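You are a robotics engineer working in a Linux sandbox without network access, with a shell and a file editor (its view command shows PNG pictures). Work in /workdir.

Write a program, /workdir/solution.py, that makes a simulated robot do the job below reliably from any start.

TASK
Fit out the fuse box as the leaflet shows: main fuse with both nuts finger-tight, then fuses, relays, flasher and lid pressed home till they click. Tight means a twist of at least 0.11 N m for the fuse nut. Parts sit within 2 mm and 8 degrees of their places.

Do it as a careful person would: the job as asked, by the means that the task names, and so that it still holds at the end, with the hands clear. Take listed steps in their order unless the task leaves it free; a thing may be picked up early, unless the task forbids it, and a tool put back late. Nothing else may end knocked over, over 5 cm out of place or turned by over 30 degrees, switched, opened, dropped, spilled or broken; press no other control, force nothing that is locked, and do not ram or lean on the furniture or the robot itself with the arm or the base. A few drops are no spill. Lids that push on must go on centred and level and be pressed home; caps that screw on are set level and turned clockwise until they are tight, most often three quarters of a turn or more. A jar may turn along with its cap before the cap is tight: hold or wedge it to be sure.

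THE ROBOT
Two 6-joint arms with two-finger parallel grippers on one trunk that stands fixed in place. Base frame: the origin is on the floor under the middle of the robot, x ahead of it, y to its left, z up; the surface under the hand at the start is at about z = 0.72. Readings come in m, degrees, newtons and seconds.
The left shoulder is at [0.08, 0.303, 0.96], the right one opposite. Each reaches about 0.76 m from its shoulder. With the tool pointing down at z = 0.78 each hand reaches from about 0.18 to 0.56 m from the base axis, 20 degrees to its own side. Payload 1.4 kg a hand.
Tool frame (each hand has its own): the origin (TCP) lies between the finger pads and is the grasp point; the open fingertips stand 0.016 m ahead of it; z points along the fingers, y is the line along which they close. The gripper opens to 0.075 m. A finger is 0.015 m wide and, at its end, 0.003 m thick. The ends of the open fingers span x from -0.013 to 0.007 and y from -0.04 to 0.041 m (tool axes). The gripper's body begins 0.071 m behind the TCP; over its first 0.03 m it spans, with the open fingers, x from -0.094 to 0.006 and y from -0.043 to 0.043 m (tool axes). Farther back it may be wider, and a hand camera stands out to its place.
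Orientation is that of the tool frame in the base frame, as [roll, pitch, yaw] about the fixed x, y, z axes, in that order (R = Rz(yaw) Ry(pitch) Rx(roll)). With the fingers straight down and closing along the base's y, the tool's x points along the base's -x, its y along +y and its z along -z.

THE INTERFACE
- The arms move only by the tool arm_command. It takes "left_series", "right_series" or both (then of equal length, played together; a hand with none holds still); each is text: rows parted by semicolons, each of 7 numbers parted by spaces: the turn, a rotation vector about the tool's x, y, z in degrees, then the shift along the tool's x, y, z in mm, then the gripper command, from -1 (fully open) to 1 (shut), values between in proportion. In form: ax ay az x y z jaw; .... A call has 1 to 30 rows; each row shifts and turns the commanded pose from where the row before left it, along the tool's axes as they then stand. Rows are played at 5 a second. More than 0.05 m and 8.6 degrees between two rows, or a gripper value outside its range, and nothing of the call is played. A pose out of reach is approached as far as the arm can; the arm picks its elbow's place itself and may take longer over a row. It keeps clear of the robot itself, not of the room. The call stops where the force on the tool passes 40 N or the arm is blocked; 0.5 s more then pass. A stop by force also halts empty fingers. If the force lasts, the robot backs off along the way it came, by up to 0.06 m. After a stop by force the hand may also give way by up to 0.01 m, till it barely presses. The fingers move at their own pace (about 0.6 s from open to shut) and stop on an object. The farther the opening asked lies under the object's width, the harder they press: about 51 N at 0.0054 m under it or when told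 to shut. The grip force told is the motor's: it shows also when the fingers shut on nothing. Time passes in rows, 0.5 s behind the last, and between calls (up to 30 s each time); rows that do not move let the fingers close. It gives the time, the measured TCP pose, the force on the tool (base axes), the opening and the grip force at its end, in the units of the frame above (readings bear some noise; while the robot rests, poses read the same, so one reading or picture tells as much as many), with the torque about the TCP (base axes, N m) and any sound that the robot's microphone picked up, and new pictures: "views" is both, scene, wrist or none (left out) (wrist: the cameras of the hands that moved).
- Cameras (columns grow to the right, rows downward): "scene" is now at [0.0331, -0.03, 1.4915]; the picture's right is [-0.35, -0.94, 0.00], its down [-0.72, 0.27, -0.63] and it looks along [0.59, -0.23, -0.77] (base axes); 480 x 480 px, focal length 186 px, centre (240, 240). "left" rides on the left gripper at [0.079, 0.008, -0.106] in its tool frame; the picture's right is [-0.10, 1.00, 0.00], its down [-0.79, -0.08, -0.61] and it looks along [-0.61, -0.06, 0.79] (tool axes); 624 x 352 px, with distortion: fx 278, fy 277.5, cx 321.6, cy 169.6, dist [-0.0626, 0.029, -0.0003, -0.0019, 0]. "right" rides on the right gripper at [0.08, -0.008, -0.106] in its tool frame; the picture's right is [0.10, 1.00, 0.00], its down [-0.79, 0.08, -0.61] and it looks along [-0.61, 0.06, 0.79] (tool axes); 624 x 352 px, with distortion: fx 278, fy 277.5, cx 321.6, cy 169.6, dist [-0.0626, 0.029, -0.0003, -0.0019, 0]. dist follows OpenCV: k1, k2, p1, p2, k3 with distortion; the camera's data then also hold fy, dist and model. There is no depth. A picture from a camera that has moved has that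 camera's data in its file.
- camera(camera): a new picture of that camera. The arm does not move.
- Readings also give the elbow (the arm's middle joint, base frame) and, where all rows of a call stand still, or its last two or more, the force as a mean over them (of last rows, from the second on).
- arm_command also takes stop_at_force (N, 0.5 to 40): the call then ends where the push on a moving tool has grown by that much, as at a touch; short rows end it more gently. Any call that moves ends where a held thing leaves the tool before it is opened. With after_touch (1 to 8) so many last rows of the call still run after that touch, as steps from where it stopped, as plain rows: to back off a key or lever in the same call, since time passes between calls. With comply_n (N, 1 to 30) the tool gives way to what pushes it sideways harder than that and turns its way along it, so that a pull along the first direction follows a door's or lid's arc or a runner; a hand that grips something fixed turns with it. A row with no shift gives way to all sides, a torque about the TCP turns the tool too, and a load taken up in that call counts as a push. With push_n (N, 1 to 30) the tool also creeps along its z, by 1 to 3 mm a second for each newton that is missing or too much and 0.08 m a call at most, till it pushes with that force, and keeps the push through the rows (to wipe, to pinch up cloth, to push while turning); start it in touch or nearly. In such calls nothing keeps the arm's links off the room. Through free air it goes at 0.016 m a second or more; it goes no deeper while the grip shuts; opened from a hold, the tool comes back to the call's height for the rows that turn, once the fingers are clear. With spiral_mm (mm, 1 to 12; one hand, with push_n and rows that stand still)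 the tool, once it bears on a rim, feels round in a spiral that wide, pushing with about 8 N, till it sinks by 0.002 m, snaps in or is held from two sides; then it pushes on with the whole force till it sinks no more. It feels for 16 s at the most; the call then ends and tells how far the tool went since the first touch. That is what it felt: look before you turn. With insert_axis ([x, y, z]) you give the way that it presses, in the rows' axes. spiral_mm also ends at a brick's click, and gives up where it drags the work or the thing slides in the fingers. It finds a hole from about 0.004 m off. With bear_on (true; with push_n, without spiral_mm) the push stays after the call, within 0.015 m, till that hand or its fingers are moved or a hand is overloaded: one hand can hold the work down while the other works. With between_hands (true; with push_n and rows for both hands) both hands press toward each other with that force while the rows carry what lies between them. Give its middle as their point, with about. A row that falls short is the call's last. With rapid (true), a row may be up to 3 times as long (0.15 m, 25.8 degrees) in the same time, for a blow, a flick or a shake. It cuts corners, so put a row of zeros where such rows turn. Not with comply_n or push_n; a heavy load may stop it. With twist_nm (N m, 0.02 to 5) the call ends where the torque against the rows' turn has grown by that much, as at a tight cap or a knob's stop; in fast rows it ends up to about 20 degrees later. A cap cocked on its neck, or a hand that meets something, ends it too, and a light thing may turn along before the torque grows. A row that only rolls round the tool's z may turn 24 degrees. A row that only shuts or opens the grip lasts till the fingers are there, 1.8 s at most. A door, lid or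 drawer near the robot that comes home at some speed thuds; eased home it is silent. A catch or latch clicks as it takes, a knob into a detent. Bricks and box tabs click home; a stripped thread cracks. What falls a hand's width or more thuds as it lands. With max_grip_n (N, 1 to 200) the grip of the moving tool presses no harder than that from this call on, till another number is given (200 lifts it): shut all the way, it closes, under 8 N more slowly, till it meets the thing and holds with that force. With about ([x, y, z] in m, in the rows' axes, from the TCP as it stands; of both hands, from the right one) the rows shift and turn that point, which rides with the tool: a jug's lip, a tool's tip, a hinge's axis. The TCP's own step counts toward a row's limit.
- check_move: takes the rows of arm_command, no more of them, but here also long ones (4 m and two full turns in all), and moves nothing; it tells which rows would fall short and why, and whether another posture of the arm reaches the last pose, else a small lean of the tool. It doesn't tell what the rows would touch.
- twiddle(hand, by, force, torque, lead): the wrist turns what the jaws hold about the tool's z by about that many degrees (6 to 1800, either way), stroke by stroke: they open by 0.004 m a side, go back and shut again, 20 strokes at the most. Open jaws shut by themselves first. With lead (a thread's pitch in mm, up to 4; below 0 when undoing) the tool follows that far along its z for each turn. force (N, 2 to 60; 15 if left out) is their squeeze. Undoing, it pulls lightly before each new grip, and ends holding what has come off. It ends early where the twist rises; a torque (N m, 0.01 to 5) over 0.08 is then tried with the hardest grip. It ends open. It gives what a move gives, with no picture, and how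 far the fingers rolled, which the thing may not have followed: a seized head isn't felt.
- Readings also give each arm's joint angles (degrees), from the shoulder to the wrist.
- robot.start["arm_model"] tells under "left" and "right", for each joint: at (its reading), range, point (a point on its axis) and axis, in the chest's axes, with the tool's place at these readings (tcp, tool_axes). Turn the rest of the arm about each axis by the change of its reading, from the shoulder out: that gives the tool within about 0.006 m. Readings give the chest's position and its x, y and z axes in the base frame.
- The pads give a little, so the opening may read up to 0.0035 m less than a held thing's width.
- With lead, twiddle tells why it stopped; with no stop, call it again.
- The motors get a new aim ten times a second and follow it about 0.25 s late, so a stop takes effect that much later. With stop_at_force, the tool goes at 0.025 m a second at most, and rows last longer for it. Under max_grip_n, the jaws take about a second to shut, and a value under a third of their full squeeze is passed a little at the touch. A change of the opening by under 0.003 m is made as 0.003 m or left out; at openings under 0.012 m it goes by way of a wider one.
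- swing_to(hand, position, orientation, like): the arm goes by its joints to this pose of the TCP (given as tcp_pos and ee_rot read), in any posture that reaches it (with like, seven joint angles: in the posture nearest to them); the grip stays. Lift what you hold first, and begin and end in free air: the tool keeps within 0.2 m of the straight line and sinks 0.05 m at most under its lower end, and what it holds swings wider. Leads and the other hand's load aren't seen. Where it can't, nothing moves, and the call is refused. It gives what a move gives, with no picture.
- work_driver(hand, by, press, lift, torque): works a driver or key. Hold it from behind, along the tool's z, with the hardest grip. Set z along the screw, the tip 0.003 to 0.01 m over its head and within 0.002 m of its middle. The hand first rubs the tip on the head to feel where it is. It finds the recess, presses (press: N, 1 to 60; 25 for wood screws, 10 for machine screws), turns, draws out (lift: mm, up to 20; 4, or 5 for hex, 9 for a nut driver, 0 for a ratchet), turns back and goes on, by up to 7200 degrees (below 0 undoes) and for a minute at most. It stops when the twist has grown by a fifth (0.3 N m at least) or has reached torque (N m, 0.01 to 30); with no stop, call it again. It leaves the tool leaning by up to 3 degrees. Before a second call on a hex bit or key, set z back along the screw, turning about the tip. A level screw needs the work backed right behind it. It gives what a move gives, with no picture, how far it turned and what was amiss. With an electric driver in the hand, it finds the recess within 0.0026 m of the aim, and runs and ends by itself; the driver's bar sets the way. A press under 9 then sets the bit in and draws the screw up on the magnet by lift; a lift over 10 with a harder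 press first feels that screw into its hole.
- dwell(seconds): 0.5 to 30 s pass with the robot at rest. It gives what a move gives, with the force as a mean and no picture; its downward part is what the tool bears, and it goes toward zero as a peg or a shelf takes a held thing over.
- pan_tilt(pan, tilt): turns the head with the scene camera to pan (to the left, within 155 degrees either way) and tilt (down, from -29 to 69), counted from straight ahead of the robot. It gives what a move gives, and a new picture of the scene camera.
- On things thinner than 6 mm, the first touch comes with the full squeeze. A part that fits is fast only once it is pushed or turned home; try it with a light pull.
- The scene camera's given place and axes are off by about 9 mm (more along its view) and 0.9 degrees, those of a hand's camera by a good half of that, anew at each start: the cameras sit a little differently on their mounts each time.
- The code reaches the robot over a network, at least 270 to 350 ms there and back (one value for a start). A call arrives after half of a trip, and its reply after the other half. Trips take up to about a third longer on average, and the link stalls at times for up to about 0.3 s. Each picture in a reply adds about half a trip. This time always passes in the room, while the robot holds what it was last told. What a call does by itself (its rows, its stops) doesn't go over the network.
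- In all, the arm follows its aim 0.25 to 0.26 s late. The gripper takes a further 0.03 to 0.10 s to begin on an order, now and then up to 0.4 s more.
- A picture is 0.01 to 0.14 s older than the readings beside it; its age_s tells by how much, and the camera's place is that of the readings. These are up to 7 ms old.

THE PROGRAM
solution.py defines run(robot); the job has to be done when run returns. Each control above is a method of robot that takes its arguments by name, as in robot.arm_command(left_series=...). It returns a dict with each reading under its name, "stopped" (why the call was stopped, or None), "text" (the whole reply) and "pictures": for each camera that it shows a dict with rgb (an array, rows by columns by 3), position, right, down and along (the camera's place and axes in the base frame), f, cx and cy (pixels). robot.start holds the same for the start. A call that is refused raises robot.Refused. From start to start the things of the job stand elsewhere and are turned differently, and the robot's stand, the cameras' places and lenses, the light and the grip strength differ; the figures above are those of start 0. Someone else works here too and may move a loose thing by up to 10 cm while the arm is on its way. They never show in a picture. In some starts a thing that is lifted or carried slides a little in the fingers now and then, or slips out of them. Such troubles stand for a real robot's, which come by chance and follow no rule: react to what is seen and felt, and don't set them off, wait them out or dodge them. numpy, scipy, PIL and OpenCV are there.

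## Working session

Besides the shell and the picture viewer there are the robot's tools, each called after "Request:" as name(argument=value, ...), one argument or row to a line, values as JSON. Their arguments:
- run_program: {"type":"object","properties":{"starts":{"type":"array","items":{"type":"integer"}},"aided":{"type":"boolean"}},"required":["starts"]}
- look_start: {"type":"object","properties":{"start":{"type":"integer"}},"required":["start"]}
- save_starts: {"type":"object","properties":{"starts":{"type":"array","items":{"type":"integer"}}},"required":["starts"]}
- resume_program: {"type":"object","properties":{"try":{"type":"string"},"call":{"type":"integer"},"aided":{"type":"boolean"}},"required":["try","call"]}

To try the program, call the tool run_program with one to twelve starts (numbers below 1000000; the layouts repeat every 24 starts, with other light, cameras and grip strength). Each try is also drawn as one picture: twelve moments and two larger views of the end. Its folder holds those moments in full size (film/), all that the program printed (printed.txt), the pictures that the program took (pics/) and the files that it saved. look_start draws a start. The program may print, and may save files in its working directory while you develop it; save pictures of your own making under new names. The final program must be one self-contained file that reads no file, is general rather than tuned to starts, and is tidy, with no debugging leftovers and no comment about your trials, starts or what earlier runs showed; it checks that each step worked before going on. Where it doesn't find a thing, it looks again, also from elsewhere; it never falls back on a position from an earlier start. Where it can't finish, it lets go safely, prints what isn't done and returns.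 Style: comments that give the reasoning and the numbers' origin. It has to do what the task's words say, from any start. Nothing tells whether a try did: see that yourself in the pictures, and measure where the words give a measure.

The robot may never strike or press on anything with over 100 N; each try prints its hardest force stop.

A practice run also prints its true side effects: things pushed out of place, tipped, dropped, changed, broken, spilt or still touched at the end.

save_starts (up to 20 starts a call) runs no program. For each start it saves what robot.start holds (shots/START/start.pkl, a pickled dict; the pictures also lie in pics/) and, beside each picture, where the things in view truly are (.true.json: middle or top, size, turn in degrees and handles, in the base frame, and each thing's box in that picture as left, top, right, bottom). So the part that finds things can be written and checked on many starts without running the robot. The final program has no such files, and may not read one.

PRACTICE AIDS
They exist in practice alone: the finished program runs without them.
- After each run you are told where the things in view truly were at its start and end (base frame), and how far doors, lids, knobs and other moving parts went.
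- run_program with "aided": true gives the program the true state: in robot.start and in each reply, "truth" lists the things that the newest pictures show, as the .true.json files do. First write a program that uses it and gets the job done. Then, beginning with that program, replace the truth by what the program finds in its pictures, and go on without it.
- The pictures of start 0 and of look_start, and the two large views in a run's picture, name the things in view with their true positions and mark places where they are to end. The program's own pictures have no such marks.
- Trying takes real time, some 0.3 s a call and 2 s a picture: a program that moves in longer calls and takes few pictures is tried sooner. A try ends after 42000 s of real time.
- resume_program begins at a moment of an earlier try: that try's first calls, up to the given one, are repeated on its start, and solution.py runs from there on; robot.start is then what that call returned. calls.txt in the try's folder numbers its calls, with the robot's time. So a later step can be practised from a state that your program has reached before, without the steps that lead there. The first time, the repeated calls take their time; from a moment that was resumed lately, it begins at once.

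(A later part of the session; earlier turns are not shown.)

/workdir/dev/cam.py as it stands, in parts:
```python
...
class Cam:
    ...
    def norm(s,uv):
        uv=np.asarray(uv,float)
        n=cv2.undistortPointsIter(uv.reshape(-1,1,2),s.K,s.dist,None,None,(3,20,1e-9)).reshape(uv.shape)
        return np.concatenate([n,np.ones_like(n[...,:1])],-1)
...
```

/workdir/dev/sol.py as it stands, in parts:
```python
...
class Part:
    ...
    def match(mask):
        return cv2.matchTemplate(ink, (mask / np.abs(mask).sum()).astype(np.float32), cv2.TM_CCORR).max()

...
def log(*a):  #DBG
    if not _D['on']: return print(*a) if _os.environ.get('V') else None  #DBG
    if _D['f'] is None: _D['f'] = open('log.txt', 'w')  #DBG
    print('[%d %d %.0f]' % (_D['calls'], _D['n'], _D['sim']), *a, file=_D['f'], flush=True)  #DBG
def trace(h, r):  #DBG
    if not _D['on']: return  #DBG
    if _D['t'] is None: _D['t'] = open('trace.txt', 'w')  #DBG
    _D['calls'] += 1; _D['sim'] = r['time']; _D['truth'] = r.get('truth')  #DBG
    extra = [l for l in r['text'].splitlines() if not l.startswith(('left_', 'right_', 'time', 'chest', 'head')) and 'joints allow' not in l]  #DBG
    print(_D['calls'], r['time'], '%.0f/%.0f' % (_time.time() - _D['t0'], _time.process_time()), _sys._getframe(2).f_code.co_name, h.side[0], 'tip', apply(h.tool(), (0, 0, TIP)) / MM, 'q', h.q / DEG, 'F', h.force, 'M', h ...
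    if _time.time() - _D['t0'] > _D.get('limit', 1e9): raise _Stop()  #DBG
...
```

```bash
cd /workdir; for f in runs/0[4-7]*/log.txt; do n=$(grep -ac 'PICK .* nut .*\] \[.*0.0110 \|PICK .* nut .*0.0077 ' $f); [ $n -gt 0 ] && echo $f $n $(grep -ac 'RESULT .* nut' $f) $(grep -ac DROP $f); done; sed -n 656p runs/070_start108/trace.txt
cat > /tmp/b.py <<'E'
import glob,re,numpy as np
out=[]
for d in sorted(glob.glob('runs/070_*')+glob.glob('runs/067_*')+glob.glob('runs/064_*')):
    T={}
    try:
        for l in open(d+'/trace.txt',errors='replace'):
            m=re.match(r'(\d+) .*?tip \[(.*?)\] q \[(.*?)\] F \[(.*?)\]',l)
            if m: T[int(m.group(1))]=[np.array(m.group(i).split(),float) for i in (2,3,4)]
    except FileNotFoundError: continue
    pick=None
    for l in open(d+'/log.txt',errors='replace'):
        m=re.match(r'\[(\d+) \d+ \d+\] (\w+) (.*)',l)
        if not m: continue
        c,w,rest=int(m.group(1)),m.group(2),m.group(3)
        if w=='PICK': pick=rest; loc=[]
        elif w=='locate' and pick: loc.append(c)
        elif w=='shut' and pick:
            if len(loc)==2 and float(pick.split()[-2])>.008 and loc[1]+1 in T and c in T:
                a,b,e=T[loc[1]][0],T[loc[1]+1][0],T[c][0]; u=(a-e)/np.linalg.norm(a-e); err=b-(e+4*u)
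                out.append((np.hypot(*err[:2]),d[5:],loc[1]+1,pick[:22],err.round(1),(T[loc[1]+1][1]-T[c][1]).round(1),T[c][1][2],T[loc[1]+1][2]))
            pick=None
out.sort(key=lambda o:-o[0]); print(len(out),np.percentile([o[0] for o in out],[50,75,90,95,99]).round(1))
for o in out[:16]: print('%.1f'%o[0],*o[1:])
E
python3 /tmp/b.py
```

```text
runs/044_start42/log.txt 1 1 0
runs/044_start43/log.txt 45 1 0
runs/047_start27/log.txt 8 1 3
runs/047_start43/log.txt 3 1 3
runs/070_start108/log.txt 6 1 0
656 1503.2 1451/128 send r tip [325.6   11.65 735.17] q [ 38.22  39.88 113.08  11.89  54.08 -61.71] F [3.  1.2 3.9] M [-0.02  0.06  0.04] op 0.029 0.0 
453 [1.5 2.3 3.2 4.1 6.1]
10.3 070_start108 656 left nut right [0. 0.  [6.9 7.7 6.2] [-0.3 -0.8 -0.9  0.2 -0.9 -0.2] 114.01 [3.  1.2 3.9]
8.5 070_start108 4481 fan relay right [ 0. - [ 8.4  1.1 12.6] [ 0.2 -1.7  0.7 -1.  -0.   0. ] 44.23 [-1.4 -0.4  0.5]
6.5 067_start101 363 left nut left [ 0. -0. [-3.3  5.6 -6.1] [-0.5 -0.5  1.2  1.5 -0.4  1.1] 46.21 [1.2 0.1 0. ]
6.3 067_start101 427 left nut left [ 0. -0. [-0.3 -6.3 -3.1] [ 0.6 -0.6  1.6 -1.4  0.1 -0. ] 53.59 [-0.3  0.7 -0.2]
6.3 067_start104 307 main fuse right [0. 0. [3.4 5.3 2.8] [ 0.2 -0.8 -0.5 -0.1  0.2  0.1] 88.17 [ 0.4  0.1 -0.5]
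6.0 070_start111 1480 pump relay left [ 0. - [-3.2  5.1 -7.3] [ 0.   0.1  0.7  0.1  0.  -0.7] 101.48 [-0.1  0.3 -0.5]
5.3 070_start111 1648 flasher right [ 0.  1. [ 5.1 -1.4  1.4] [ 0.1 -1.6  2.  -2.2 -0.   0. ] 46.61 [ 2.4 -0.7 -0.3]
5.1 067_start103 331 left nut left [ 0. -0. [-3.5  3.8 -3.5] [ 0.  -0.4  0.8  0.6  0.3  0. ] 38.61 [0.1 0.3 2. ]
5.0 070_start114 2463 lid left [0. 0. 1.] [- [2.1 4.5 2. ] [-0.  -0.5 -1.1  1.2  0.   0. ] 124.6 [0.6 0.5 0.3]
4.8 064_start1006 1058 horn relay right [ 0.  [-4.8  0.1 -4.8] [-0.  -0.4  1.   0.1  0.   0.1] 59.91 [-1.7  0.   0.1]
4.8 070_start111 635 right nut right [0. 0. [3.5 3.3 3.3] [-0.  -1.1  0.   0.  -0.1 -0. ] 101.01 [ 0.1 -0.2  1. ]
4.6 064_start1050 1441 30 A cartridge right [ [3.8 2.7 3.8] [ 0.2 -0.7 -0.7  0.7  0.  -0. ] 80.29 [-0.4 -1.   0.5]
4.6 070_start108 629 left nut left [ 0. -0. [ 4.6 -0.2  6.3] [ 0.  -1.3  0.3 -0.1 -0.   0. ] 53.11 [-1.3 -0.3  0.1]
4.6 067_start101 292 main fuse right [0. 0. [-2.7 -3.7 -7.1] [ 0.2 -0.3  1.2  0.3  0.  -0.1] 44.68 [0.6 0.2 0.2]
4.5 070_start108 1174 left nut left [ 0.  1. [ 2.  -4.1  2.5] [ 0.1 -1.  -0.1 -0.  -0.   0. ] 74.92 [-0.5  0.9  0.2]
4.5 070_start114 1160 40 A cartridge right [ [2.4 3.8 1.3] [ 0.3 -0.6 -0.8  1.1  0.   0. ] 117.49 [ 1.   0.5 -0.2]
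```

```bash
cd /workdir; sed -n '1,/def fit_lid/p' src/s6_find.py
```

```text
# ---------------------------------------------------------------- finding the parts

# Large parts first, so that their pins do not pass for small ones; those that look alike compete.
SEARCH_ORDER = (("lid",), ("main", "relay", "flasher"), ("cartridge",), ("blade",), ("nut",))
BLACK = -0.16        # a black top has at most 0.65 of the bench's brightness, a grey one at least 0.85
LIKELY, FAINT = 0.33, 0.2        # scores of things that may be parts; a part in plain view has 0.5 or more


def local_peaks(values, radius, least):
    """The rows and columns of the local maxima, highest first."""
    top = cv2.dilate(values, np.ones((2 * radius + 1,) * 2))
    places = np.argwhere((values == top) & (values > least))
    return places[np.argsort(-values[tuple(places.T)])]


def darkest(T, views):
    """The shade of the top of a relay-sized thing, where it glares least."""
    top = T[:3, 3] + grid(*[np.arange(-8, 9, 2) * MM] * 2, 12 * MM)
    return min(np.median(view.colour(view.project(top), "shade")) for view in views)


def gleam(kind, T, views):
    """How much a thing looks like bare steel, from 0 to 1: in places as bright as the bench, in others half as bright."""
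    spots = apply(T, 0.9 * kind.shape.skin[kind.colour][0])[None]
    dull, bright = np.mean([np.percentile(view.colour(view.project(spots), "shade"), (5, 85)) for view in views], 0)
    return np.clip([(bright + 0.17) / 0.12, 0.4 + (bright - dull) / 0.6], 0, 1).prod()


def hollow(T, views):
    """Whether the top of a nut shows its hole, which is at least a quarter darker than the metal round it."""
    rim = prism(5.3, 4, 5, None, 12).corners[None, 1::2]
    metal, hole = [np.mean([view.colour(view.project(apply(T, rim * (size, size, 1))), "shade") for view in views]) for size in (1, 0.3)]
    return metal - hole > 0.07


class Finder(Room):
    def paint(self, view, wanted=None):
        """Works out the colours of a picture.  Known things that share a part's colour count as unseen."""
        def clear_of(T, *bodies):
            return view.outside([apply(T, fill(cuboid(body.corners.min(0), body.corners.max(0)), 0.05)) for body in bodies], 1)

        lid = self.parts[-1]
        view.free = view.free * clear_of(np.eye(4), PLATE) * (1 - clear_of(self.box, BENCH))
        if self.leaflet is not None:
            view.free = view.free * clear_of(self.leaflet, brick((-4, -225, 0), (60, 225, 330), None))
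        case, block = clear_of(self.box, CASE, LEDGE, *BOLTS, *POSTS), clear_of(self.block, BLOCK)
        bench = 1 - clear_of(self.box, brick((-280, -500, -29), (190, 300, -28), None))
        classify(view, bench * view.free * case * block > 0, clear_of(self.box, FLANGES) == 0)
        haze = 1 if lid.T is None or lid is wanted else clear_of(lid.T, lid.kind.shape.solids[1])
        for colour, seen in ("dark", case * block), ("neutral", case * haze), ("black", case), ("warm", block):
            view.colours[colour][seen == 0] = 128

    def level(self, points):
        """Height of whatever lies under the points, loose things aside."""
        height = np.full(np.shape(points)[:-1], self.bench)
        for body in FLANGES, *BOLTS, CASE, BLOCK:
            flat = apply(inv(self.block if body is BLOCK else self.box), points)[..., :2]
            low, high = body.corners.min(0), body.corners.max(0)
            height[((flat > low[:2]) & (flat < high[:2])).all(-1)] = self.box[2, 3] + high[2]
        return height

    def rested(self, kind, T):
        """The poses T, raised or lowered until the part bears on what is under it."""
        points = kind.shape.edges[0, ::3] @ T[:, :3, :3].transpose(0, 2, 1)
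        heights = (self.level(T[:, None, :3, 3] + 0.85 * points) - points[..., 2]).max(1)
        return poses(np.c_[T[:, :2, 3], heights], T[:, :3, :3])

    def unhidden(self, view, point, without=()):
        """A mask of the pixels in which no known thing stands between the camera and `point`."""
        bodies = []
        for S, half in self.solids([self.parts[-1], *without]):        # the lid is clear
            here, eye = apply(inv(S), [point, view.centre])
            k = (np.abs(here) - half).argmax()        # the face that parts the body from the point
            if 0 < abs(here[k]) - half[k] < 0.08 and eye[k] * np.sign(here[k]) < half[k] and half.max() < 0.15:
                bodies.append(apply(S, fill(cuboid(-half, half), 0.05)))
        return view.outside(bodies, 1)

    def showing(self, views, point, size, count=3):
        """The views that show a thing of this size at `point` best: whole, near and steep."""
        spots, ranked, clear = cuboid((-size, -size, 0), (size, size, size / 2))[None], [], []
        for view in views:
            ray, share = view.centre - point, view.sample(view.project(point + 1.3 * spots), view.free).mean()
            if ray @ view.T[:3, 2] < 0 and share > 0.6:
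                ranked.append((ray @ ray / ray[2] / share ** 4, view))
        for rank, view in sorted(ranked, key=lambda item: item[0])[:2 * count]:
            mask = self.unhidden(view, point)
            share = view.sample(view.project(point + 0.6 * spots), mask).mean()
            if share > 0.3:
                clear.append((rank / share ** 4, view, mask))
        clear.sort(key=lambda item: item[0])
        return [view.masked(mask) for rank, view, mask in clear[:count] if rank < 2.5 * clear[0][0]]

    def find_leaflet(self, views):
        """The leaflet's foot is a long white strip."""
        for view in views:
            self.paint(view)
        cell = 2 * MM
        xs, ys = np.arange(0.1, 0.34, cell), np.arange(-0.4, 0.5, cell)
        paper = evidence(views, apply(self.box, grid(xs, ys, -BOX_HEIGHT)), "neutral")

        def draw(yaw):
            x, y, _ = np.moveaxis(apply(turn(z=-yaw), grid(np.arange(-30, 31) * cell, np.arange(-125, 126) * cell)), -1, 0)
            return np.where((x > 0) & (np.abs(y) < 0.21), 1, -1).astype(np.float32) * (np.abs(x) < 0.016) * (np.abs(y) < 0.245)

        _, yaw, row, column = best_matches(paper, draw, np.arange(-10, 10.1, 0.5) * DEG)[0]
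        self.leaflet = self.box @ shift(xs[row], ys[column], -BOX_HEIGHT) @ turn(z=yaw) @ LEAFLET_LEAN

    def block_astray(self, view):
        """Whether a painted view shows wood where the block should not be."""
        around = apply(self.block, grid(*[np.arange(-0.22, 0.22, 4 * MM)] * 2, BLOCK.corners[:, 2].max()))
        wood = evidence([view.masked(view.outside([apply(self.block, fill(BLOCK.corners, 0.05))]))], around, "wood")
        return (cv2.erode(wood, np.ones((3, 3))) > 0.3).sum() > 8        # more than any brown part makes

    def find_block(self):
        """The block is loose, so it may have been moved."""
        views = self.pictures([(apply(self.block, (0, y, 0)), -UP, 0.28) for y in (-0.06, 0.06)])
        for view in views:
            self.paint(view)
        cell = 2 * MM
        xs, ys = np.arange(-0.3, 0.3, cell), np.arange(-0.56, 0.0, cell)
        wood = evidence(views, apply(self.box, grid(xs, ys, BLOCK.corners[:, 2].max())), "wood")

        def draw(yaw):
            beyond = (np.abs(apply(turn(z=-yaw), grid(*[np.arange(-78, 79) * cell] * 2))) - BLOCK.corners.max(0))[..., :2].max(-1)
            return (-np.sign(beyond) * (beyond < 0.015)).astype(np.float32)

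        _, yaw, row, column = best_matches(wood, draw, np.arange(-90, 90, 2) * DEG)[0]
        T = self.box @ shift(xs[row], ys[column]) @ turn(z=yaw)
        self.block = fit_edges(Shape([BLOCK], False), T, views, np.array([3, 3, 0.1, 0.1, 0.1, 2]) * U6)[0]

    def fit_resting(self, kind, up, point, views):
        """The pose near `point` at which a part that lies with `up` upward best explains the views."""
        score = functools.partial(agreement, kind.shape, views=views)
        x, y, yaw = combinations(point[0] + np.array([-3, 3]) * MM, point[1] + np.array([-3, 3]) * MM, np.arange(0, 360, 15) * DEG)
        T = kind.resting(up, x, y, yaw, self.level(point))
        starts = [T]
        if kind.name == "flasher":        # it may have rolled, and its colour alone may as well suit it lying crosswise
            starts = [np.concatenate([T[yaw // (np.pi / 2) == k] @ turn(z=roll * DEG) for roll in (0, 45, 90, 135)]) for k in range(4)]
        fits = [(T, self.sharpen(kind, T, views, [2, 2, 0.1, 0.1, 0.1, 8]))
                for start in starts for T in [evolve(score, start, np.array([2, 2, 0, 0, 0, 8]) * U6)]]
        T, level = max(fits, key=lambda fit: fit[1][0] * crispness(kind.shape, fit[1][1], views) ** 2)
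        around = self.level(point + cuboid((-1, -1, 0), (1, 1, 0)) * kind.shape.high.max() * 1.3)
        if np.ptp(around) < 1 * MM:
            return level
        T = evolve(score, T[None], np.array([3, 3, 0, 14, 14, 8]) * U6, 7, mend=functools.partial(self.rested, kind))
        score, T = self.sharpen(kind, T, views, [2, 2, 0.7, 5, 5, 8])
        T[2, 3] += max(0, self.bench - apply(T, kind.body.corners)[:, 2].min())
        return (score, T) if score > level[0] - 0.03 else level

    def sharpen(self, kind, T, views, spread):
        """Draws the pose onto the edges; returns how well it then fits, and the pose."""
        sharp, _ = fit_edges(kind.shape, T, views, spread * U6, reach=6 if kind.name == "lid" else 3)
        before, after = overlap(kind.shape, T, views), overlap(kind.shape, sharp, views)
        return (after, sharp) if after > before - 0.12 else (before, T)

    def candidates(self, kind, views, ground):
        """Scores, poses and views of the likeliest parts of a kind that lie on the points `ground`."""
        if kind.name == "lid":
            return self.lid_candidates(kind, views)
        points = ground + (0, 0, kind.resting(kind.ups[0], 0, 0, 0.0, 0)[2, 3] + 1 * MM)
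        plane = evidence(views, points, kind.colour)
        width = np.prod(kind.half) ** (1 / 3) / np.linalg.norm(points[1, 0] - points[0, 0])
        blobs = cv2.GaussianBlur(plane.clip(0), (0, 0), 0.6 * width) - cv2.GaussianBlur(plane.clip(0), (0, 0), 1.5 * width)
        peaks = [point for point in points[tuple(local_peaks(blobs, int(1.5 * width), 0.08).T)] if not self.occupied(point)]
        options, upset = [], any(part.upset for part in self.parts if part.kind is kind and part.T is None)
        for point in peaks[:9 if kind.colour == "neutral" else 5]:
            seen = self.showing(views, point, kind.half.max())
            if seen:
                fits = [self.fit_resting(kind, kind.ups[0], point, seen)]
                odd = 0.2 < fits[0][0] < 0.6 and kind.colour != "neutral"
                if odd or upset and not (kind.name == "nut" and hollow(fits[0][1], seen)):
                    ups = kind.ups[1:-1 if kind.name == "blade" and point[2] < self.bench + 0.015 else None]        # it stands only in a slot
                    fits += [(score - 0.1, T) for up in ups for score, T in [self.fit_resting(kind, up, point, seen)]]
                    log('faces', kind.name, np.array([(s, crispness(kind.shape, T, seen)) for s, T in fits]).ravel())  #DBG
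                score, T = max(fits, key=lambda fit: fit[0] * crispness(kind.shape, fit[1], seen) ** 2)
                options.append((score * self.likeness(kind, T, seen), T, seen))
        return options

    def likeness(self, kind, T, views):
        """Grey spots may pass for a nut, and the black relay for the flasher, of which only the foot is black."""
        if kind.name == "flasher" and T[2, 2] > -0.5:
            return np.interp(darkest(T, views), (2 * BLACK, BLACK), (0.5, 1))
        return gleam(kind, T, views) if kind.name == "nut" else 1.0

    def fit_lid(self, kind, point, views):
```

```bash
cd /workdir; sed -n '/^def coverage/,/^def slide/p;/^def read_print/,/^def zzz/p' src/s4v_vision.py | head -150; grep -n '^def \|^class \|^[A-Z_]* = ' src/s4v_vision.py src/s1h_shape.py | cut -c1-150; for d in runs/070_* runs/067_* runs/064_*; do awk '/ at \[/{l=$0} /stroke 0 /{if(l)print l; l=""}' $d/log.txt; done | sed 's/.* at \[ *//; s/\].*//' | awk '{print $3}' | sort -n | tr '\n' ' '
```

```text
def coverage(shape, T, views):
    """For each of the shape's colours and the poses T: its area in the pictures, and how much of that
    has the colour and has not."""
    sums = np.zeros((3, len(shape.skin), len(T)))
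    ends = np.array([shape.solids[0].corners.min(0), shape.solids[0].corners.max(0)], np.float32)
    for view in views:
        M = (inv(view.T) @ T).astype(np.float32)
        towards = -np.einsum("nij,ni->nj", M[:, :3, :3], M[:, :3, 3])
        towards /= np.linalg.norm(towards, axis=1, keepdims=True)
        for k, (colour, (points, normals)) in enumerate(shape.skin.items()):
            area = (towards @ normals.T).clip(0)
            some = area.any(0)
            points, normals, area = points[some], normals[some], area[:, some]
            if k > 0:        # pins may lie behind the body
                reach = (ends[:, None, None] - points) / (towards[:, None] + 1e-9)
                area *= reach.min(0).max(-1).clip(0) > reach.max(0).min(-1)
            if len(points):
                match = area * view.colour(view.pixels(points @ M[:, :3, :3].transpose(0, 2, 1) + M[:, None, :3, 3]), colour)
                if k == 0 and shape.shiny:        # metal is grey where it mirrors the ceiling, but not where it mirrors the bench
                    up, n = T[:, 2, :3].astype(np.float32), normals / np.linalg.norm(normals, axis=1, keepdims=True)
                    rising = 2 * (towards @ n.T) * (up @ n.T) > (towards * up).sum(1, keepdims=True)
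                    area, match = area * rising, np.where(rising, match, -0.5 * match.clip(0))
                sums[:, k] += area.sum(1), match.clip(0).sum(1), -match.clip(None, 0).sum(1)
    return sums


def agreement(shape, T, views):
    _, right, wrong = coverage(shape, T, views)
    return (right - wrong).sum(0)


def overlap(shape, T, views):
    """How well a pose accounts for a patch of colour, from 0 to 1: the colour fills it and ends at it,
    and the pins are where they should be.  What is unseen counts half against it."""
    size = 1 + min(0.5, 10 * MM / np.ptp(np.vstack([points for points, _ in shape.skin.values()]), axis=0).max())
    sums = coverage(shape, np.array([T, T @ np.diag([size, size, size, 1])]), views) + 1e-9
    doubt = np.array([20, 6, 14]) * MM ** 2        # pins that hardly show tell little
    body, pins = [2 * part[1] / part.sum() for part in (sums[:, :max(1, len(shape.skin) - 1), 0].sum(1), sums[:, -1, 0] + doubt)]
    own, wider = sums[1].sum(0)
    beyond = np.clip((wider * size ** 2 - own) / (own * (size ** 2 - 1)), 0, 1)
    weight = 0.6 if shape.solids[0].colour == "neutral" else 0.2        # much else is grey
    return body * (1 - weight * max(0, 1 - pins / 0.4)) * (1 - beyond)


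def evolve(score, T, spread, rounds=5, count=100, mend=lambda T: T):
    """Random search for the pose that scores best, from the poses T, along the base's axes."""
    random, T = np.random.default_rng(0), mend(T)
    values = score(T)
    for k in range(rounds):
        best = np.argsort(-values)[:6]
        d = random.normal(size=(count, 6)) * spread * 0.62 ** k
        parents = T[best[np.arange(count) % len(best)]]
        children = mend(poses(parents[:, :3, 3] + d[:, :3], Rotation.from_rotvec(d[:, 3:]).as_matrix() @ parents[:, :3, :3]))
        T, values = np.concatenate([T[best], children]), np.r_[values[best], score(children)]
    return T[values.argmax()]


def visible_edges(shape, T, view, covers):
    """The shape's edge points that the view shows, their directions, and weights: an outline is
    seen more surely than a crease."""
    points, directions, one, two = shape.edges
    eye = apply(inv(T), view.centre)
    front = [((eye - points) * n).sum(1) > 0 for n in (one, two)]
    weights = np.where(front[0] != front[1], 1.0, 0.4 * (front[0] & ((one * two).sum(1) < 0.7)))
    keep = np.flatnonzero(weights)
    for solid, S in [(solid, T) for solid in shape.solids] + list(covers):
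        keep = keep[~solid.hides(apply(inv(S) @ T, points[keep]), apply(inv(S), view.centre))]
    if len(keep):
        keep = keep[view.sample(view.project(apply(T, points[keep]))[None], view.free)[0] > 0]
    return points[keep], directions[keep], weights[keep]


def edge_profiles(view, T, points, directions, offsets):
    """The pictures' contrast across the edges, at the given offsets in pixels."""
    uv = view.project(apply(T, points))
    along = view.project(apply(T, points + 0.1 * MM * directions)) - uv
    along /= np.linalg.norm(along, axis=1, keepdims=True) + 1e-12
    across = along[:, ::-1] * (1, -1)
    line = uv[:, None] + across[:, None] * offsets[:, None]
    step = sum(np.sqrt(view.sample(line + (k * along + 0.6 * side * across)[:, None]) + 4) * side for k in (-1, 0, 1) for side in (-1, 1))
    return uv, across, np.linalg.norm(step, axis=2) / 3


def fit_edges(shape, T, views, spread, axes=np.eye(3), covers=(), reach=3.0):
    """Draws a pose onto the edges in the pictures.  `spread` tells how far it may be off, along and
    about `axes`.  Returns the pose and the mean contrast along the edges."""
    F = pose(T[:3, 3], axes)
    offsets = np.arange(-2.5 * reach, 2.5 * reach + 0.1, 0.5)

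    def place(x):
        return F @ pose(x[:3] * spread[:3], rot(x[3:] * spread[3:])) @ inv(F) @ T

    x, contrast = np.zeros(6), 0.0
    for widths in (reach * np.array([1, 1, 0.7, 0.7]), np.array([1.4, 1.4, 1.0, 1.0, 1.0])):
        here, rows = place(x), []
        for view in views:
            points, directions, weights = visible_edges(shape, here, view, covers)
            if len(points):
                uv, across, profiles = edge_profiles(view, here, points, directions, offsets)
                J = [((view.project(apply(place(x + 0.01 * e), points)) - uv) * across).sum(1) * 100 for e in np.eye(6)]
                rows.append(np.c_[np.transpose(J), weights, profiles])
        if not rows:
            return T, 0.0
        J, weights, profiles = np.hsplit(np.vstack(rows), [6, 7])
        start, weights = x.copy(), weights[:, 0]
        for width in np.repeat(widths, 2):
            gap = offsets - (J @ (x - start))[:, None]
            pull = profiles ** 3 * np.exp(-0.5 * (gap / width) ** 2)
            strength = np.cbrt(pull.max(1))
            w = weights * np.minimum(strength / (np.median(strength) + 1e-9), 1) ** 2 / width ** 2
            error = (pull * gap).sum(1) / (pull.sum(1) + 1e-12)
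            x += np.linalg.solve(J.T * w @ J + np.eye(6), J.T @ (w * error) - x)
        contrast = np.average(np.minimum(strength, 1.5), weights=weights)
    return place(x), contrast


def match_edges(shape, T, views, covers, shifts):
    """For each of the shifts of the pose T, the mean contrast along the shape's edges.  The views share
    one camera pose, and only what is an edge in all of them counts."""
    points, directions, weights = visible_edges(shape, T, views[0], covers)
    if not len(points):
        return np.zeros(len(shifts))
    offsets = np.arange(-16, 16.1, 0.25)
    uv, across, profiles = zip(*[edge_profiles(view, T, points, directions, offsets) for view in views])
    moved = ((views[0].project(apply(T, points) + shifts[:, None]) - uv[0]) * across[0]).sum(-1)
    contrast = np.log(1 + np.min(profiles, 0) / 0.3)        # so that print counts little more than a faint crease
    shares = weights[:, None] * across[0] ** 4        # the upright edges together count as much as the level ones
    return contrast[np.arange(len(points)), np.searchsorted(offsets[:-1] + 0.125, moved)] @ (shares / (shares.sum(0) + 1)).sum(1)


def crispness(shape, T, views):
    return np.mean([match_edges(shape, T, [view], (), np.zeros((1, 3))) for view in views])


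def grain(view, blur):
    """The strength and the doubled angle of the edges around each pixel.  Noise and print cancel out in it."""
    down, right = np.gradient(cv2.GaussianBlur(np.sqrt(view.rgb.astype(np.float32) + 4), (0, 0), 1.0), axis=(0, 1))
    square = ((down - 1j * right) ** 2).sum(2)
    square *= cv2.erode(view.free, np.ones((5, 5))) / (np.abs(square) + 0.01)        # a faint edge counts nearly in full
    return cv2.GaussianBlur(np.dstack([square.real, square.imag]), (0, 0), blur)


def alignment(shape, T, views, grains):
    """For each body of a clear thing and the poses T, how well its edges run with the pictures' grain, up to 1."""
    ends = np.array([edge[:2] for solid in shape.solids for edge in solid.edges], np.float32)
    points = np.linspace(ends[:, 0], ends[:, 1], 9, axis=1).reshape(-1, 3)
    total, length = 0.0, 1.0
    for view, field in zip(views, grains):
        M = (inv(view.T) @ T).astype(np.float32)
        uv = view.pixels(points @ M[:, :3, :3].transpose(0, 2, 1) + M[:, None, :3, 3]).reshape(len(T), len(ends), -1, 2)
src/s4v_vision.py:7:PALETTE = {"red": [(0.94, -0.02, -0.4), (0.6, -0.07, -0.1)], "pink": [(0.37, -0.32, 0.25)],
src/s4v_vision.py:12:BRIGHTNESS_WEIGHT = 0.12        # shadows change brightness eight times as much as they change hue
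src/s4v_vision.py:13:PRINTED = ("relay", "flasher", "cartridge")        # parts whose pose is read from their print
src/s4v_vision.py:14:LETTERING = 0.06                # a cartridge's lettering darkens the middle of its head by more than this
src/s4v_vision.py:17:def classify(view, bench, flanges):
src/s4v_vision.py:50:def evidence(views, points, colour):
src/s4v_vision.py:61:def coverage(shape, T, views):
src/s4v_vision.py:87:def agreement(shape, T, views):
src/s4v_vision.py:92:def overlap(shape, T, views):
src/s4v_vision.py:105:def evolve(score, T, spread, rounds=5, count=100, mend=lambda T: T):
src/s4v_vision.py:118:def visible_edges(shape, T, view, covers):
src/s4v_vision.py:133:def edge_profiles(view, T, points, directions, offsets):
src/s4v_vision.py:144:def fit_edges(shape, T, views, spread, axes=np.eye(3), covers=(), reach=3.0):
src/s4v_vision.py:177:def match_edges(shape, T, views, covers, shifts):
src/s4v_vision.py:191:def crispness(shape, T, views):
src/s4v_vision.py:195:def grain(view, blur):
src/s4v_vision.py:203:def alignment(shape, T, views, grains):
src/s4v_vision.py:219:def slide(T, start, view, spread, axes=np.eye(3)):
src/s4v_vision.py:227:def head_print(kind, T, views, covers):
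src/s4v_vision.py:244:def lettering(face):
src/s4v_vision.py:250:def read_print(kind, T, views, covers=(), ends=None):
src/s1h_shape.py:5:class Solid:
src/s1h_shape.py:27:def brick(low, high, colour):
src/s1h_shape.py:31:def prism(radius, low, high, colour, sides=20, at=(0, 0)):
src/s1h_shape.py:36:class Shape:
0.18 2.24 6.38 6.49 6.58 6.6 6.62 6.69 6.87 6.9 6.94 6.95 6.96 6.96 6.97 6.97 7.03 7.06 7.08 7.16 7.2 7.24 7.32 7.34 7.37 7.39 7.4 7.41 7.45 7.63 7.63 7.65 7.72 7.73 7.74 7.82 7.85 7.92 8.34 8.47 8.53 8.85 8.88 
```

```bash
cd /workdir; cat src/s1h_shape.py; sed -n '/def pictures/,/^    def [a-oq-z]/p' src/s5_room.py; sed -n '/def viewpoint/,/def pictures/p' src/s5_room.py | head -40; grep -n 'shape.edges\|opaque.edges' src/*.py | cut -c1-140
```

```text
# ---------------------------------------------------------------- shapes

class Solid:
    """A convex body of one colour, given by its corners in mm."""

    def __init__(self, corners, colour):
        self.corners, self.colour = np.array(corners, float) * MM, colour
        hull = ConvexHull(self.corners)
        self.planes, self.triangles = hull.equations, self.corners[hull.simplices]
        self.edges = [(*self.corners[np.delete(hull.simplices[i], k)], self.planes[i, :3], self.planes[j, :3])
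                      for i, neighbours in enumerate(hull.neighbors) for k, j in enumerate(neighbours)
                      if i < j and self.planes[i, :3] @ self.planes[j, :3] < 0.9999]

    def contains(self, points):
        return (points @ self.planes[:, :3].T + self.planes[:, 3]).max(-1) < 0

    def hides(self, points, eye):
        """Whether the body lies between the points and the eye."""
        height = points @ self.planes[:, :3].T + self.planes[:, 3] + 0.1 * MM
        slope = (eye - points) @ self.planes[:, :3].T + 1e-12
        s = -height / slope
        return np.where(slope < 0, s, 0).max(-1).clip(0) < np.where(slope > 0, s, 1).min(-1).clip(None, 1)


def brick(low, high, colour):
    return Solid(cuboid(low, high), colour)


def prism(radius, low, high, colour, sides=20, at=(0, 0)):
    angles = np.arange(sides) * 2 * np.pi / sides
    return Solid([(at[0] + radius * np.cos(a), at[1] + radius * np.sin(a), z) for a in angles for z in (low, high)], colour)


class Shape:
    """Convex bodies that make up a thing, with evenly spread points on its skin and its edges."""

    def __init__(self, solids, shiny):
        self.solids, self.shiny = solids, shiny
        self.corners = np.vstack([solid.corners for solid in solids])
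        self.low, self.high = self.corners.min(0), self.corners.max(0)

    def outside(self, points, own):
        return ~np.any([np.zeros(len(points), bool)] + [solid.contains(points) for solid in self.solids if solid is not own], 0)

    def skin(self):
        """For each colour: points, normals times the area that each stands for."""
        groups = {}
        for solid in [solid for solid in self.solids if solid.colour]:
            a, b, c = solid.triangles.transpose(1, 0, 2)
            areas = np.linalg.norm(np.cross(b - a, c - a), axis=1) / 2
            count = int(np.clip(areas.sum() / (2.2 * MM) ** 2, 16, 300))
            share = (np.arange(count) + 0.5) / count * areas.sum()
            face = np.searchsorted(np.cumsum(areas), share)
            s = np.sqrt((np.cumsum(areas)[face] - share) / areas[face])[:, None]
            t = (np.arange(count) * 0.618034 % 1)[:, None]        # the golden ratio spreads them evenly
            points, normals = (a[face] + s * ((b - a)[face] + t * (c - b)[face])), solid.planes[face, :3]
            keep = self.outside(points + 0.1 * MM * normals, solid)
            groups.setdefault(solid.colour, []).append(np.hstack([points, normals * areas.sum() / count])[keep])
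        return {colour: np.hsplit(np.vstack(rows).astype(np.float32), 2) for colour, rows in groups.items()}

    def edges(self):
        """Points 1.5 mm apart: place, direction, and the normals of the two faces that meet there."""
        rows = []
        for solid in self.solids:
            for a, b, n, m in solid.edges:
                count = max(1, int(np.linalg.norm(b - a) / (1.5 * MM)))
                points = np.linspace(a, b, count + 2)[1:-1]
                keep = self.outside(points + 0.1 * MM * n, solid) & self.outside(points + 0.1 * MM * m, solid)
                rows += [(p, unit(b - a), n, m) for p in points[keep]]
        return np.array(rows).transpose(1, 0, 2)
    def pictures(self, targets):
        """Views of points, each given with the way to look at it and the distance.  One hand does its share first."""
        views = []
        for hand in sorted(self.hands, key=lambda hand: abs(hand.tool()[1, 3])):
            own = [target for target in targets if self.nearest_first(target[0])[0] is hand]
            while own:
                point, way, near = own.pop(int(np.argmin([np.linalg.norm(target[0] - hand.tool()[:3, 3]) for target in own])))
                posture = self.view_posture(hand, point, near, way=way)
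                if posture is not None:
                    views.append(self.picture(hand, posture))
        return views

    # -- finding the box, and calibrating the arms on it

    def scene(self, pan=0.0, tilt=55.0):
src/s4v_vision.py:121:    points, directions, one, two = shape.edges
src/s5_room.py:76:            skin = apply(hand.grip, hand.load.kind.shape.edges[0, ::3]).astype(np.float32)
src/s6_find.py:66:        points = kind.shape.edges[0, ::3] @ T[:, :3, :3].transpose(0, 2, 1)
src/s6_find.py:301:        shown = view.sample(view.project(apply(part.T, kind.opaque.edges[:1])), view.free).mean()
src/s7_plan.py:131:        T, skin = poses(part.T[:3, 3] + moves, part.T[:3, :3]), part.kind.shape.edges[0, ::2].astype(np.float32)
src/s7_plan.py:150:        way, across, skin = unit(move), np.cross(UP, unit(move)), apply(part.T, part.kind.opaque.edges[0])
src/s7_plan.py:224:        skin, way = part.kind.shape.edges[0].astype(np.float32), poses(np.outer((0, 0.03, 0.06, 0.09), UP), np.eye(3)) @ 
src/s8_work.py:204:        gaps = {other: np.linalg.norm(apply(other.T, other.kind.shape.edges[0]) - part.T[:3, 3], axis=1).min()
```

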